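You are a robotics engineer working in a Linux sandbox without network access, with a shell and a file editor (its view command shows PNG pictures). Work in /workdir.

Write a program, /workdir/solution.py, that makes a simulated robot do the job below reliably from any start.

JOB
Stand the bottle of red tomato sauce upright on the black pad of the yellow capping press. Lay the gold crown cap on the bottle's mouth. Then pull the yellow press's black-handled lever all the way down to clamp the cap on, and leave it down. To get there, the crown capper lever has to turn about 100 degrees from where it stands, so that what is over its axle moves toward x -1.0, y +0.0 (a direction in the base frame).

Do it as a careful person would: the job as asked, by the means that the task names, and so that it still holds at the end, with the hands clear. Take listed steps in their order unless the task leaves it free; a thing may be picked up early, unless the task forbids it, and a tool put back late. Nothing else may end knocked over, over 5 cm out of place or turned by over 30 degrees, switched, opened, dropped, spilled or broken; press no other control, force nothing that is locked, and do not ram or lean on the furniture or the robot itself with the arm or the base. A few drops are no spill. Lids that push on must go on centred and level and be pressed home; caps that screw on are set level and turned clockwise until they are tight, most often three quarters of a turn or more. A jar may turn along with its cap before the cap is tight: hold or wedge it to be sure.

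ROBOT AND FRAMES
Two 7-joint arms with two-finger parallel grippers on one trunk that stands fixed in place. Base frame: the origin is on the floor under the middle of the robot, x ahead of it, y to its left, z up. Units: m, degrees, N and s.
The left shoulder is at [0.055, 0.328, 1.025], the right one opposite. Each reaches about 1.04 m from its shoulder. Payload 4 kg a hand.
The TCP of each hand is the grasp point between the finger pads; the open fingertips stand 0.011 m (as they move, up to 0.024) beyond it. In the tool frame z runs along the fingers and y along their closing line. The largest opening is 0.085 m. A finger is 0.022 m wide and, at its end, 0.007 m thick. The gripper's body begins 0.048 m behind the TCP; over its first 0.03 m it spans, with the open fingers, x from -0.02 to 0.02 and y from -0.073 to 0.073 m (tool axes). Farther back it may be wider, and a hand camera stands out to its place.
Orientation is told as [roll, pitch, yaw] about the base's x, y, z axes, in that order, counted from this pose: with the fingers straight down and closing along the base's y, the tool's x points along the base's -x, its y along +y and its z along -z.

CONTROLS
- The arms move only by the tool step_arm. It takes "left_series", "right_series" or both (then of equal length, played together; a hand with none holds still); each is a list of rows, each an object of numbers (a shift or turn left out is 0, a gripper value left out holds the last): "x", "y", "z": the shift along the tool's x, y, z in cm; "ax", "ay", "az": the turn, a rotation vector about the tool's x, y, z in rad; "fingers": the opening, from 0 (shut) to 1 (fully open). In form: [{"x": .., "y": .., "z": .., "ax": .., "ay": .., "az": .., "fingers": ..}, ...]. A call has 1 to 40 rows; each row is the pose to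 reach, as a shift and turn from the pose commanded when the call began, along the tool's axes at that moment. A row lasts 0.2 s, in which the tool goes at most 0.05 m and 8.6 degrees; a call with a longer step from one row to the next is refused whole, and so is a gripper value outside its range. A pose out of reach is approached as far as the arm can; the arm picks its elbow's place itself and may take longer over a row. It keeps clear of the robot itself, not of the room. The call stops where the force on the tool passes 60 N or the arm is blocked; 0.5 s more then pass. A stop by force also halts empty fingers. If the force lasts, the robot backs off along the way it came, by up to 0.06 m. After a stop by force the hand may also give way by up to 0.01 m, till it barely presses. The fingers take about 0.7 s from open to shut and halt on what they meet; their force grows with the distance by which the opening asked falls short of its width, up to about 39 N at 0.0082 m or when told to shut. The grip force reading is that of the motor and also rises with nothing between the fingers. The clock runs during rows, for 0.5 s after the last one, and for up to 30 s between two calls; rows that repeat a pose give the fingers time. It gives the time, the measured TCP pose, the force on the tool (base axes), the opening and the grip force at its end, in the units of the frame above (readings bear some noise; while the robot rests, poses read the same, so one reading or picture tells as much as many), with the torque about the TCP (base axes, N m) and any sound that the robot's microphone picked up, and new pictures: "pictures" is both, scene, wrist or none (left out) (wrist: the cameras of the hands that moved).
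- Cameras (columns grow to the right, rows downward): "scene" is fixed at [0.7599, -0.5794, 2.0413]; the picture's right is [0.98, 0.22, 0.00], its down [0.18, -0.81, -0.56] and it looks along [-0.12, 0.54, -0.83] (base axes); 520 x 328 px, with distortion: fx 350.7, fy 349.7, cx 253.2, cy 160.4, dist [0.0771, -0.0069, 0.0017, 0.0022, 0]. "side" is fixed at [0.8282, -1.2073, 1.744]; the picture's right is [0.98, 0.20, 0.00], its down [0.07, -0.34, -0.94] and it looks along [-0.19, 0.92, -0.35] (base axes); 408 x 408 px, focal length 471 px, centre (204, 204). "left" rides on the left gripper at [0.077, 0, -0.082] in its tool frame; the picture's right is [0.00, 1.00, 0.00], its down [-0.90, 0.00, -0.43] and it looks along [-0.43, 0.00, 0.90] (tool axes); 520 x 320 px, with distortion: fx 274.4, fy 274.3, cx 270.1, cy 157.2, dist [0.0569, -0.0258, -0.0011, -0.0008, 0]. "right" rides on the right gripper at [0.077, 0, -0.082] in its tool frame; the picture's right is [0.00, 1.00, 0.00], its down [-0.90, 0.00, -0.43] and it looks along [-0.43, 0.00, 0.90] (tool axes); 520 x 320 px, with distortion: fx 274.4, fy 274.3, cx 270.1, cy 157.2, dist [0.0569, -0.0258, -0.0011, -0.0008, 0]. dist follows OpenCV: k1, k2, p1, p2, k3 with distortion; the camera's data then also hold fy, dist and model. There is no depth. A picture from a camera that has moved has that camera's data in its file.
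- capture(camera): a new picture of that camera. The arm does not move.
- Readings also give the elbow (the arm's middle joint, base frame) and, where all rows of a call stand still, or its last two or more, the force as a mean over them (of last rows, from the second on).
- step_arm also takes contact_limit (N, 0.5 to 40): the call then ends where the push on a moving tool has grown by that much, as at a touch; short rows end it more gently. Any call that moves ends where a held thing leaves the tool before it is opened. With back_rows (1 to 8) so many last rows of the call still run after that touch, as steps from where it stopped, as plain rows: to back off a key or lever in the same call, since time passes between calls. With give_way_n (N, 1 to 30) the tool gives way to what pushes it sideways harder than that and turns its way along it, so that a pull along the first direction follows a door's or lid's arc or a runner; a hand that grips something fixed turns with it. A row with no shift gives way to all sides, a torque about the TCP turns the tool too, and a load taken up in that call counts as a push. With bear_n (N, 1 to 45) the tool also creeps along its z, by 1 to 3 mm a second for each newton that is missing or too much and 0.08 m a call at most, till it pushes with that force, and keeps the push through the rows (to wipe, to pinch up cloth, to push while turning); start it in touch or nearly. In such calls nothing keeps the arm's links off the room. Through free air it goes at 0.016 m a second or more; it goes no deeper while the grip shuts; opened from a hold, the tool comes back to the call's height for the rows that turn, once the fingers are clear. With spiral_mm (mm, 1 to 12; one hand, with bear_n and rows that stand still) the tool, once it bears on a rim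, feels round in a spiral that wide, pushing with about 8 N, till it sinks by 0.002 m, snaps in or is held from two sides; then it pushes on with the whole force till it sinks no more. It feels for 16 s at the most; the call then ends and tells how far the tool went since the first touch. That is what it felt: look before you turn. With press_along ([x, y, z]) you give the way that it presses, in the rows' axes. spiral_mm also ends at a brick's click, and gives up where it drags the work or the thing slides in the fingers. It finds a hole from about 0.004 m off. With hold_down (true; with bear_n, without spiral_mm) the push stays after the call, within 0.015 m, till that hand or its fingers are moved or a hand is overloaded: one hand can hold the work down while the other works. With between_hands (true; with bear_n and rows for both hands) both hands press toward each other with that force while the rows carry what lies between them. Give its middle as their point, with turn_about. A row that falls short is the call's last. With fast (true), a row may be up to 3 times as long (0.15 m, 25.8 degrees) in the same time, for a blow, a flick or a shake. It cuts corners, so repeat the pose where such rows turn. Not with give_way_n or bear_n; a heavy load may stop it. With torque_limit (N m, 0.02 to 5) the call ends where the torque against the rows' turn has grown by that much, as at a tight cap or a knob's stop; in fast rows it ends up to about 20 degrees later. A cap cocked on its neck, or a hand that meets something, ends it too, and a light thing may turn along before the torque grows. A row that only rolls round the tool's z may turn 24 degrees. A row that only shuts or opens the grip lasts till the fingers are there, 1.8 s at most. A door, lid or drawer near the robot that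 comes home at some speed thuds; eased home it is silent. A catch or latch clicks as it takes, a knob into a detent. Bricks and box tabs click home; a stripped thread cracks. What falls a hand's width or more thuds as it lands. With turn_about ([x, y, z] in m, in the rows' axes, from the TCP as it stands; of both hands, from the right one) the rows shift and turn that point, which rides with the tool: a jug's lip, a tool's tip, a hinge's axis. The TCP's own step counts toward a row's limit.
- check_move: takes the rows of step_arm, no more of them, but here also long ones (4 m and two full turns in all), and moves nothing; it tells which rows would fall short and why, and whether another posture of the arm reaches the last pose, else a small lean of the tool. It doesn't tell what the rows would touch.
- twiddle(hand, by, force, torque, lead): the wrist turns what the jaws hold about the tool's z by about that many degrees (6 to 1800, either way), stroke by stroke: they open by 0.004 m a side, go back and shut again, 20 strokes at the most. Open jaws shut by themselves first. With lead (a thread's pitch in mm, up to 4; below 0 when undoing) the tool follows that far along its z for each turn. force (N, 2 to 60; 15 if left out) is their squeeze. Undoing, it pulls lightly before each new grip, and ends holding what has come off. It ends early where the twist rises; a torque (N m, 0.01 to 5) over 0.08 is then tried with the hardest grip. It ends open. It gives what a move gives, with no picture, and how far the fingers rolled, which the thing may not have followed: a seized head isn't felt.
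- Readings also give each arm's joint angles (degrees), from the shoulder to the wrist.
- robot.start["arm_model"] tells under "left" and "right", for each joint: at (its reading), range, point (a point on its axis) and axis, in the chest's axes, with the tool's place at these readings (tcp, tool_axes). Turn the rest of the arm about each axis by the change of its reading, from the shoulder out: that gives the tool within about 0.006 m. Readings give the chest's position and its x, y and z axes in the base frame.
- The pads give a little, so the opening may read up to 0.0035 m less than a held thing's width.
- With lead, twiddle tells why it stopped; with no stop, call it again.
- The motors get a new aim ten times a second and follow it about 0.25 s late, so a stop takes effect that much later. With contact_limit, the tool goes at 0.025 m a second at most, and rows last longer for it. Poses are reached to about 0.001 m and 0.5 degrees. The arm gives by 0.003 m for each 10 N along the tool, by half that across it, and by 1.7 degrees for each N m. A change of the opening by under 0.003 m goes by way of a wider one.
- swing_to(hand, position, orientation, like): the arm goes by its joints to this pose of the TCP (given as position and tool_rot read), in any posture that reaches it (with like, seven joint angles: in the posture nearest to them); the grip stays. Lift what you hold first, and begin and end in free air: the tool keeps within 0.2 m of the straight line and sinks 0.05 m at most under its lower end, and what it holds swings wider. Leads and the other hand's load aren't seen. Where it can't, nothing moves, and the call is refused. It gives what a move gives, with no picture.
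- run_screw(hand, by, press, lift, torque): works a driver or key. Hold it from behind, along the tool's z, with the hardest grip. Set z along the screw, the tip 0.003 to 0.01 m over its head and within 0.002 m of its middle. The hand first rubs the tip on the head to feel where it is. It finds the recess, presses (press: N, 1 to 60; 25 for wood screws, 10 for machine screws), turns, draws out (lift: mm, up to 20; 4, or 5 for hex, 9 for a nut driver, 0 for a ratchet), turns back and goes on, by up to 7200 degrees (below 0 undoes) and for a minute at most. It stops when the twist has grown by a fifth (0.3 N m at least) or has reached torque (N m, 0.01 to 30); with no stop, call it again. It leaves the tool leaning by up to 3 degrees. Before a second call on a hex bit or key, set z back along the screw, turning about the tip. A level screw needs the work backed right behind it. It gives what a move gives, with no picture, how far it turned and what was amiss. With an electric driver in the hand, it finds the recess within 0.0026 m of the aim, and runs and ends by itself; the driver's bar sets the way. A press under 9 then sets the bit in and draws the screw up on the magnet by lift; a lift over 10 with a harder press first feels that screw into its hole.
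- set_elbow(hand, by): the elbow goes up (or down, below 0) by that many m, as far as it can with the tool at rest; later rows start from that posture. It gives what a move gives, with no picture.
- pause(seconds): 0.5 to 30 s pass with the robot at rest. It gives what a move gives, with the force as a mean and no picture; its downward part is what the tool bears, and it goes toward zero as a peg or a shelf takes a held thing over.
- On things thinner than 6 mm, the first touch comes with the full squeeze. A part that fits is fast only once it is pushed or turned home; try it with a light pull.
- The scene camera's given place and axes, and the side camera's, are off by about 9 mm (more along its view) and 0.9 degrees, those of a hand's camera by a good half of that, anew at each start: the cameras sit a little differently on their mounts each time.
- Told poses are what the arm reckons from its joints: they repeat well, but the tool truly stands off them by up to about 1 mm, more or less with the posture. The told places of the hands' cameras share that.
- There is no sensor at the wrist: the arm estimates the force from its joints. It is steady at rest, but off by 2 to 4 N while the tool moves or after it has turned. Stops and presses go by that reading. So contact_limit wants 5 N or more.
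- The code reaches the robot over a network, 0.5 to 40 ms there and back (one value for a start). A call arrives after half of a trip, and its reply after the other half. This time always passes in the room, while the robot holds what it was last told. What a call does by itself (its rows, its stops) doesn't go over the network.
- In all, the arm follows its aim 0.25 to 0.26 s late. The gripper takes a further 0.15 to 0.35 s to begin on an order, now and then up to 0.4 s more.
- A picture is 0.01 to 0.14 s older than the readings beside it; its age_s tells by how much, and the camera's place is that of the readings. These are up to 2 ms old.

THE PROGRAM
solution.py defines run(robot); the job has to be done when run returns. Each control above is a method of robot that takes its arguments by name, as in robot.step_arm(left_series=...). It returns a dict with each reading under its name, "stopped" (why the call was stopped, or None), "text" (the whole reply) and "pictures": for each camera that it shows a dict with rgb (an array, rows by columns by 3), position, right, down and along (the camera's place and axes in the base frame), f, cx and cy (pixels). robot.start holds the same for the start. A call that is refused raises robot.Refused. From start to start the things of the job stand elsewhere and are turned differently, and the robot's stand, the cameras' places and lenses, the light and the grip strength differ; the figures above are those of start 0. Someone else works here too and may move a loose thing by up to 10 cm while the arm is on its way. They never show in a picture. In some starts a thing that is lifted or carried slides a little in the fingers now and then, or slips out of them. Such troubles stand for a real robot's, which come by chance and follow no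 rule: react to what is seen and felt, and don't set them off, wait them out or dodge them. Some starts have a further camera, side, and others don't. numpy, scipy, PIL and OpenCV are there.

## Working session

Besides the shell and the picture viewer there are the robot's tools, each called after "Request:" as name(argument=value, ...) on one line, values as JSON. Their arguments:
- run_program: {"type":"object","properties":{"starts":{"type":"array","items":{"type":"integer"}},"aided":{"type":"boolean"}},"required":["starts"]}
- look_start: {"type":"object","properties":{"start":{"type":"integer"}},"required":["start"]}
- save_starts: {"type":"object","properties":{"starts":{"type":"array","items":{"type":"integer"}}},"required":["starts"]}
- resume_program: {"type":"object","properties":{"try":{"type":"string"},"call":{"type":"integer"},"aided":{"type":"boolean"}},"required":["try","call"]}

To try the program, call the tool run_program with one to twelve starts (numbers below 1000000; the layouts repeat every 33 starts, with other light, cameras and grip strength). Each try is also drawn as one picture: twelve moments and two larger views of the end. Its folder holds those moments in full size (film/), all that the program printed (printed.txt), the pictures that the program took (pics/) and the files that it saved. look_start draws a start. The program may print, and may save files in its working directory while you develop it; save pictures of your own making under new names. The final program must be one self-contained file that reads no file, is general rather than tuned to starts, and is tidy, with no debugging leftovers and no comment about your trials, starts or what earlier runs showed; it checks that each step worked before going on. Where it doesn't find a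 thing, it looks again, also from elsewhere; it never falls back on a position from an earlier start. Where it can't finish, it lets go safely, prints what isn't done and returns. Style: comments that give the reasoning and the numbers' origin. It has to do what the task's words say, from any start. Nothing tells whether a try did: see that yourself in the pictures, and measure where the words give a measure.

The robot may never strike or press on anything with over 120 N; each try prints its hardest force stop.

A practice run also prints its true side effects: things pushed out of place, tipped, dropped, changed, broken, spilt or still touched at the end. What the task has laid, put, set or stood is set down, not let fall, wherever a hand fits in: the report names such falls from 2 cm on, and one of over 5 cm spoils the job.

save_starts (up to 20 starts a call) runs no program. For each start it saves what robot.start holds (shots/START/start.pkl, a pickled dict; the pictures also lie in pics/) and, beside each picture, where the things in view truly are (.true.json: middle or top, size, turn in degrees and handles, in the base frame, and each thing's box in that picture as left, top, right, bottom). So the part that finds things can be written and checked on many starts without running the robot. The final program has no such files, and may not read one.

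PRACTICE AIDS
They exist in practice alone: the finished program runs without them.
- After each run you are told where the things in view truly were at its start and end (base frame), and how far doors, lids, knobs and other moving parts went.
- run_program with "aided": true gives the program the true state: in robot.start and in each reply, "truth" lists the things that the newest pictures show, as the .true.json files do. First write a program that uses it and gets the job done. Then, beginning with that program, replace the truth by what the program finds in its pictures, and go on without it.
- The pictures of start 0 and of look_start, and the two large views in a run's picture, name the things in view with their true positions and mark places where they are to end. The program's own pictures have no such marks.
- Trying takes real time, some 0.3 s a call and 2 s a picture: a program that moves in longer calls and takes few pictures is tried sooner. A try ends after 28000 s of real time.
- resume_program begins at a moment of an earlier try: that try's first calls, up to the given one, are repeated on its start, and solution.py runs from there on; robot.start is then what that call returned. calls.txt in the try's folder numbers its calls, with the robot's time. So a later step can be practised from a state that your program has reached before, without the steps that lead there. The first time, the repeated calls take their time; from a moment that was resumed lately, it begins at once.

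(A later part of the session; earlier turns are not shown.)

View /workdir/v/m1.png

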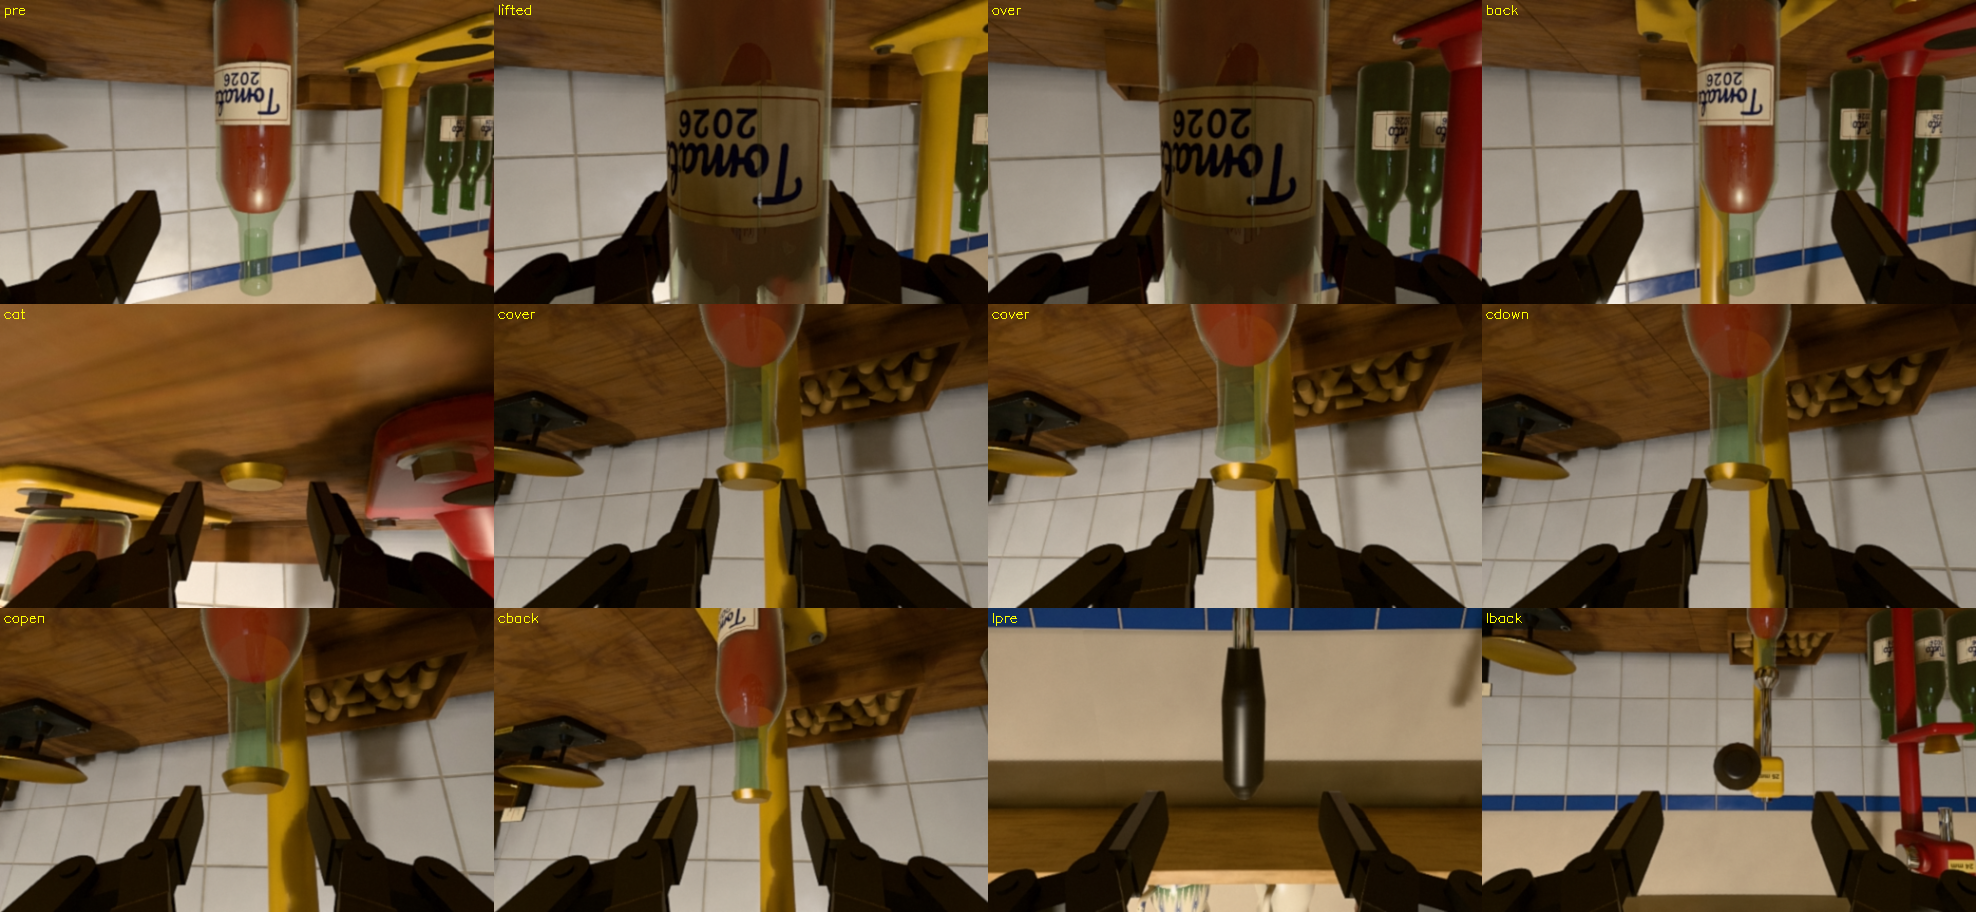

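View /workdir/runs/008_start20/film.png

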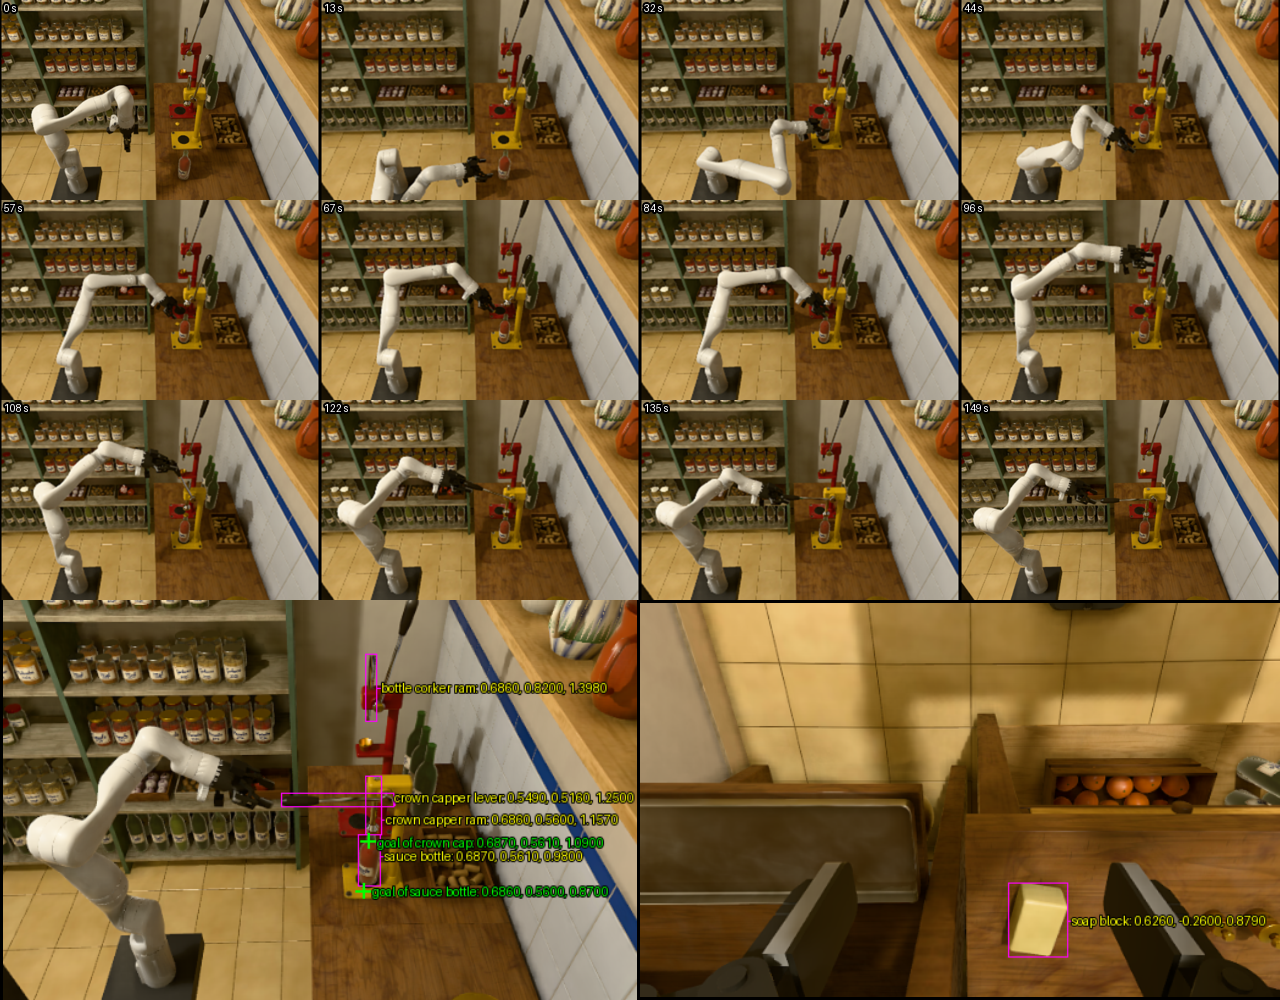

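```bash
cd /workdir; ls; ls dev runs; cat dev/p0_head.py dev/p1_geom.py
```

```text
dev
mont.py
pics
runs
shots
solution.py
start0
summ.py
v
dev:
an1.py
an2.py
an3.py
an4.py
an5.py
base.py
corr0.npy
ex1.py
ex2.py
ex3.py
ex4.py
ex5.py
exh.py
p0_head.py
p1_geom.py
p2_arm.py
tr.py

runs:
003_start0
004_start0
005_start0
006_start0
006_start18
006_start5
007_start0
008_start18
008_start20
"""Cap a bottle of tomato sauce with the yellow bench press."""
import warnings

import cv2
import numpy as np
from scipy import ndimage
from scipy.optimize import least_squares
from scipy.spatial.transform import Rotation

# ------------------------------------------------------------------ measures
# Lengths are in metres.  The "bench frame" has its origin on the bench top under
# the middle of the yellow press's pad, x toward the press's column and z up.
BENCH_Z = 0.86            # bench top over the floor
PAD_TOP, PAD_R = 0.010, 0.035
BOTTLE_R, BOTTLE_H, NECK_R = 0.031, 0.220, 0.014
CAP_R, CAP_H = 0.0157, 0.006
LEVER_PIVOT = np.array([0.022, -0.044, 0.392])
LEVER_LEAN = 11.5         # degrees by which the raised lever leans toward the wall
LEVER_TRAVEL = 105.0      # degrees from raised to its end stop
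MAX_OPENING = 0.085
CAMERA_AT = np.array([0.077, 0.0, -0.082])     # hand camera, tool frame
CAMERA_LEAN = 25.5        # degrees between its line of sight and the fingers
UP = np.array([0.0, 0.0, 1.0])
TOOL_DOWN = np.diag([-1.0, 1.0, -1.0])         # tool axes at roll = pitch = yaw = 0


class GiveUp(Exception):
    """The job can't be finished safely; the text says why."""


# ------------------------------------------------------------------ geometry
def unit(v):
    return v / np.linalg.norm(v, axis=-1, keepdims=True)


def turn(rotvec):
    return Rotation.from_rotvec(rotvec).as_matrix()


def turn_z(degrees):
    return turn([0.0, 0.0, np.radians(degrees)])


def rotvec_of(R):
    """Rotation vectors of a stack of matrices (turns well below 180 degrees)."""
    v = 0.5 * np.stack([R[..., 2, 1] - R[..., 1, 2], R[..., 0, 2] - R[..., 2, 0],
                        R[..., 1, 0] - R[..., 0, 1]], -1)
    s = np.linalg.norm(v, axis=-1, keepdims=True)
    c = 0.5 * (np.trace(R, axis1=-2, axis2=-1)[..., None] - 1.0)
    return v * np.arctan2(s, c) / np.maximum(s, 1e-12)


def heading(v):
    return np.degrees(np.arctan2(v[1], v[0]))


def level(azimuth):
    return np.array([np.cos(np.radians(azimuth)), np.sin(np.radians(azimuth)), 0.0])


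def wrap(degrees):
    return (degrees + 180.0) % 360.0 - 180.0


def leaning(azimuth, tilt):
    """Tool axes with the fingers leaning from straight down toward `azimuth` by
    `tilt` degrees, the closing line level and the camera underneath."""
    return turn_z(azimuth) @ turn([0.0, -np.radians(tilt), 0.0]) @ TOOL_DOWN


def viewing(target, azimuth, slant, distance):
    """Tool pose whose camera looks at `target` from `distance`, toward `azimuth`
    and `slant` degrees off straight down."""
    sight = level(azimuth) * np.sin(np.radians(slant)) - UP * np.cos(np.radians(slant))
    R = leaning(azimuth, slant - CAMERA_LEAN)
    return target - distance * sight - R @ CAMERA_AT, R


def between(a, b, count):
    """`count` poses on the straight way from pose a (left out) to pose b."""
    spin = Rotation.from_matrix(a[1].T @ b[1]).as_rotvec()
    return [(a[0] + (b[0] - a[0]) * k / count, a[1] @ turn(spin * k / count))
            for k in range(1, count + 1)]


def straight(a, b, step=0.03, degrees=6.0):
    """The same, with as many poses as these step sizes ask for."""
    angle = np.degrees(Rotation.from_matrix(a[1].T @ b[1]).magnitude())
    need = max(np.linalg.norm(b[0] - a[0]) / step, angle / degrees, 1.0)
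    return between(a, b, int(np.ceil(need)))


class Bench:
    """Where the bench frame lies in the robot's base frame."""

    def __init__(self, x, y, yaw):
        self.origin = np.array([x, y, BENCH_Z])
        self.yaw = yaw
        self.R = turn_z(yaw)

    def to_base(self, points):
        return np.asarray(points, float) @ self.R.T + self.origin

    def to_bench(self, points):
        return (np.asarray(points, float) - self.origin) @ self.R


def lever_direction(angle):
    """Along the lever, in the bench frame, when it has been pulled by `angle`."""
    a = np.radians(LEVER_LEAN - angle)
    return np.array([np.sin(a), 0.0, np.cos(a)])


# ------------------------------------------------------------------ kinematics
class Chain:
    """One arm's kinematics, from the arm model; works on stacks of postures."""

    def __init__(self, model, chest, chest_axes):
        A, chest = np.array(chest_axes, float).T, np.array(chest, float)
        self.q0 = np.radians(model["at"])
        self.low, self.high = np.radians(model["range"]).T
        self.points = np.array(model["point"]) @ A.T + chest
        self.axes = unit(np.array(model["axis"]) @ A.T)
        self.tcp = A @ np.array(model["tcp"]) + chest
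        self.tool = Rotation.from_matrix(A @ np.array(model["tool_axes"]).T).as_matrix()
        self.cross = np.array([np.cross(np.eye(3), a) for a in self.axes])

    def forward(self, q):
        """TCP, tool axes, and a point on and the direction of each joint's axis."""
        n = len(q)
        R, t = np.broadcast_to(np.eye(3), (n, 3, 3)), np.zeros((n, 3))
        points, axes = np.empty((n, 7, 3)), np.empty((n, 7, 3))
        for i, K in enumerate(self.cross):
            points[:, i] = R @ self.points[i] + t
            axes[:, i] = R @ self.axes[i]
            a = (q[:, i] - self.q0[i])[:, None, None]
            R = R @ (np.eye(3) + np.sin(a) * K + (1.0 - np.cos(a)) * (K @ K))
            t = points[:, i] - R @ self.points[i]
        return R @ self.tcp + t, R @ self.tool, points, axes

    def solve(self, q, position, R, rounds, damping=0.01, centring=0.0):
        """Least-motion steps toward the poses, which is also how the arm itself
        follows rows.  `centring` spends the spare freedom on leaving the joints'
        ends.  Gives the postures and how far each misses (m, with 0.2 m a radian)."""
        q = q.copy()
        middle, half = (self.high + self.low) / 2, (self.high - self.low) / 2
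        for k in range(rounds + 1):
            p, Rq, points, axes = self.forward(q)
            error = np.concatenate([position - p, 0.2 * rotvec_of(R @ Rq.swapaxes(1, 2))], 1)
            if k == rounds:
                return q, np.linalg.norm(error, axis=1)
            Jt = np.concatenate([np.cross(axes, p[:, None] - points), 0.2 * axes], 2)
            J = Jt.swapaxes(1, 2)
            drift = -centring * ((q - middle) / half) ** 7 * (k < rounds - 3)
            rest = error[..., None] - J @ drift[..., None]
            step = drift + (Jt @ np.linalg.solve(J @ Jt + damping ** 2 * np.eye(6), rest))[..., 0]
            step /= np.maximum(1.0, np.abs(step).max(1, keepdims=True) / 0.5)
            q = np.clip(q + step, self.low, self.high)

    def slack(self, q):
        """Degrees left to the nearest joint's end."""
        return np.degrees(np.minimum(q - self.low, self.high - q).min(-1))


def arm_balls(points):
    """Balls (centres, radii) that cover the links from the shoulder to the flange."""
    #        from, to joint, share of the way, radius
    layout = [(1, 2, 0.4, 0.06), (1, 2, 0.8, 0.06), (2, 3, 0.2, 0.055), (2, 3, 0.6, 0.06),
              (2, 3, 1.0, 0.07), (3, 4, 0.35, 0.06), (3, 4, 0.7, 0.05), (4, 5, 0.0, 0.045),
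              (4, 5, 0.5, 0.05), (4, 5, 1.0, 0.06), (5, 6, 0.3, 0.052), (5, 6, 0.55, 0.044),
              (5, 6, 0.8, 0.042)]
    a, b, share, radius = np.array(layout).T
    a, b = a.astype(int), b.astype(int)
    return points[:, a] + (points[:, b] - points[:, a]) * share[:, None], radius


def hand_balls(opening):
    """Rows (x, y, z, radius) in the tool frame that cover the hand but for its finger
    pads; the outline is measured on pictures taken by the other hand."""
    gap = opening / 2
    balls = [(0, 0, -0.064, 0.020), (0, 0, -0.092, 0.028), (0, 0, -0.122, 0.040),
             (0, 0, -0.150, 0.040), (0.082, 0, -0.100, 0.020), (0.052, 0, -0.116, 0.010)]
    for side in (-1, 1):
        balls += [(0, side * (gap + 0.010), -0.018, 0.014),
                  (0, side * (0.022 + 0.8 * gap), -0.040, 0.019),
                  (0, side * (0.038 + 0.4 * gap), -0.060, 0.019),
                  (0, side * 0.052, -0.078, 0.019), (0, side * 0.025, -0.072, 0.022),
                  (0.064, side * 0.030, -0.155, 0.021)]
        balls += [(-0.044, side * 0.010, z, 0.014) for z in (-0.094, -0.111)]
    return np.array(balls + [(0.064, 0, -0.155, 0.021)])


def fingertip(opening):
    """How far the fingertips stand beyond the TCP: they swing forward as they shut."""
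    return np.interp(opening, [0.0, 0.03, 0.045, 0.06, 0.075, 0.085],
                     [0.0243, 0.0235, 0.0218, 0.0190, 0.0148, 0.011])


def pad_balls(opening):
    """The same for the pads, 0.022 wide and 0.007 thick."""
    tip = fingertip(opening) - 0.0035
    return np.array([(x, side * (opening / 2 + 0.0035), tip - back, 0.0037)
                     for side in (-1, 1) for x in (-0.0075, 0.0075) for back in (0, 0.012)])


# ------------------------------------------------------------------ obstacles
def block(x, y, z, radius=0.0):
    """A box from spans along x, y, z, grown by `radius` in x and y only."""
    spans = np.array([np.broadcast_to(np.array(s, float), 2) for s in (x, y, z)])
    return np.r_[spans.mean(1), np.ptp(spans, axis=1) / 2, radius]


def block_distance(points, blocks):
    """Distance from each point to the nearest block (negative inside)."""
    x, y, z = (np.ascontiguousarray(points[..., i], np.float32) for i in range(3))
    nearest = np.full(x.shape, 9.0, np.float32)
    for cx, cy, cz, hx, hy, hz, radius in np.asarray(blocks, np.float32):
        dx, dy, dz = np.abs(x - cx) - hx, np.abs(y - cy) - hy, np.abs(z - cz) - hz
        flat = (np.sqrt(np.maximum(dx, 0) ** 2 + np.maximum(dy, 0) ** 2)
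                + np.minimum(np.maximum(dx, dy), 0) - radius)
        d = (np.sqrt(np.maximum(flat, 0) ** 2 + np.maximum(dz, 0) ** 2)
             + np.minimum(np.maximum(flat, dz), 0))
        np.minimum(nearest, d, out=nearest)
    return nearest


# Keep-out shapes in the bench frame, measured on pictures rectified to the bench.
BENCH_TOP = [block((-0.2, 0.39), (-0.9, 0.58), (-0.3, 0.0))]
BASE_PLATES = [block((-0.065, 0.095), (y - 0.058, y + 0.058), (0, 0.014), 0.01) for y in (0, 0.26)]
FURNITURE = [
    block(0.068, 0, (0, 0.37), 0.018), block(0.068, 0, (0, 0.04), 0.026),    # press: column
    block((-0.015, 0.085), (-0.016, 0.016), (0.361, 0.423), 0.007),           # head
    block(0, 0, (0.314, 0.342), 0.020), block(0, 0, (0.34, 0.525), 0.011),    # bell, ram
    block((0.002, 0.042), (-0.055, 0), (0.372, 0.412)),                       # lever's hub
    block(0.068, 0.26, (0, 0.52), 0.02),                                      # corker: column
    block((-0.02, 0.09), (0.24, 0.28), (0.30, 0.37), 0.008),                  # funnel
    block((-0.02, 0.09), (0.21, 0.28), (0.49, 0.58), 0.008),                  # head
    block(0, 0.26, (0.42, 0.68), 0.012),                                      # ram
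    block((0.02, 0.09), 0.216, (0.55, 0.86), 0.018),                          # lever
    block((0.185, 0.37), (-0.08, 0.195), (0, 0.055)),                         # tray of corks
    block(0.205, (0.30, 0.49), (0, 0.33), 0.042),                             # wine bottles
    block(0.2, (-0.775, -0.525), (0, 0.125), 0.1),                            # scales
    block(0.2, -0.65, (0, 0.22), 0.05),                                       # their pointer
    block(-0.05, (-0.72, -0.46), (0, 0.065), 0.025),                          # their weights
    block((-0.12, 0.0), (-0.88, -0.76), (0, 0.045)),                          # soap
    block((0.385, 2), (-3, 3), (-1, 2)),                                      # wall
    block((0.15, 0.4), (-0.9, 0.6), (0.78, 1.2)),                             # shelf on it
    block((-3, 0.4), (0.68, 2), (-1, 2)),                                     # pantry shelves
    block((-0.25, 0.4), (-2, -0.9), (-1, 0.0)),                               # barrel's stand
    block((-0.1, 0.4), (-2, -0.92), (0, 0.65)),                               # barrel
]
# The robot's plate, mast and head, in the base frame.
TRUNK = [block((-0.08, 0.2), (-0.48, 0.48), (0.6, 0.745)), block(-0.03, 0, (0.7, 1.52), 0.035),
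         block((-0.11, 0.09), (-0.11, 0.11), (1.48, 1.63))]


def bottle_blocks(xy, foot=0.0, spare=0.0):
    return [block(xy[0], xy[1], (foot, foot + 0.165), BOTTLE_R + spare),
            block(xy[0], xy[1], (foot, foot + BOTTLE_H + 0.004), NECK_R + 0.002 + spare)]


def lever_blocks(angle, reach=0.285):
    """The lever as a string of small blocks; its handle begins 0.18 from the axle."""
    blocks = []
    for r in np.arange(0.04, reach - 0.009, 0.026):
        x, y, z = LEVER_PIVOT + r * lever_direction(angle)
        size = 0.014 if r > 0.17 else 0.010
        blocks.append(block(x, y, (z - size, z + size), size))
    return blocks
```

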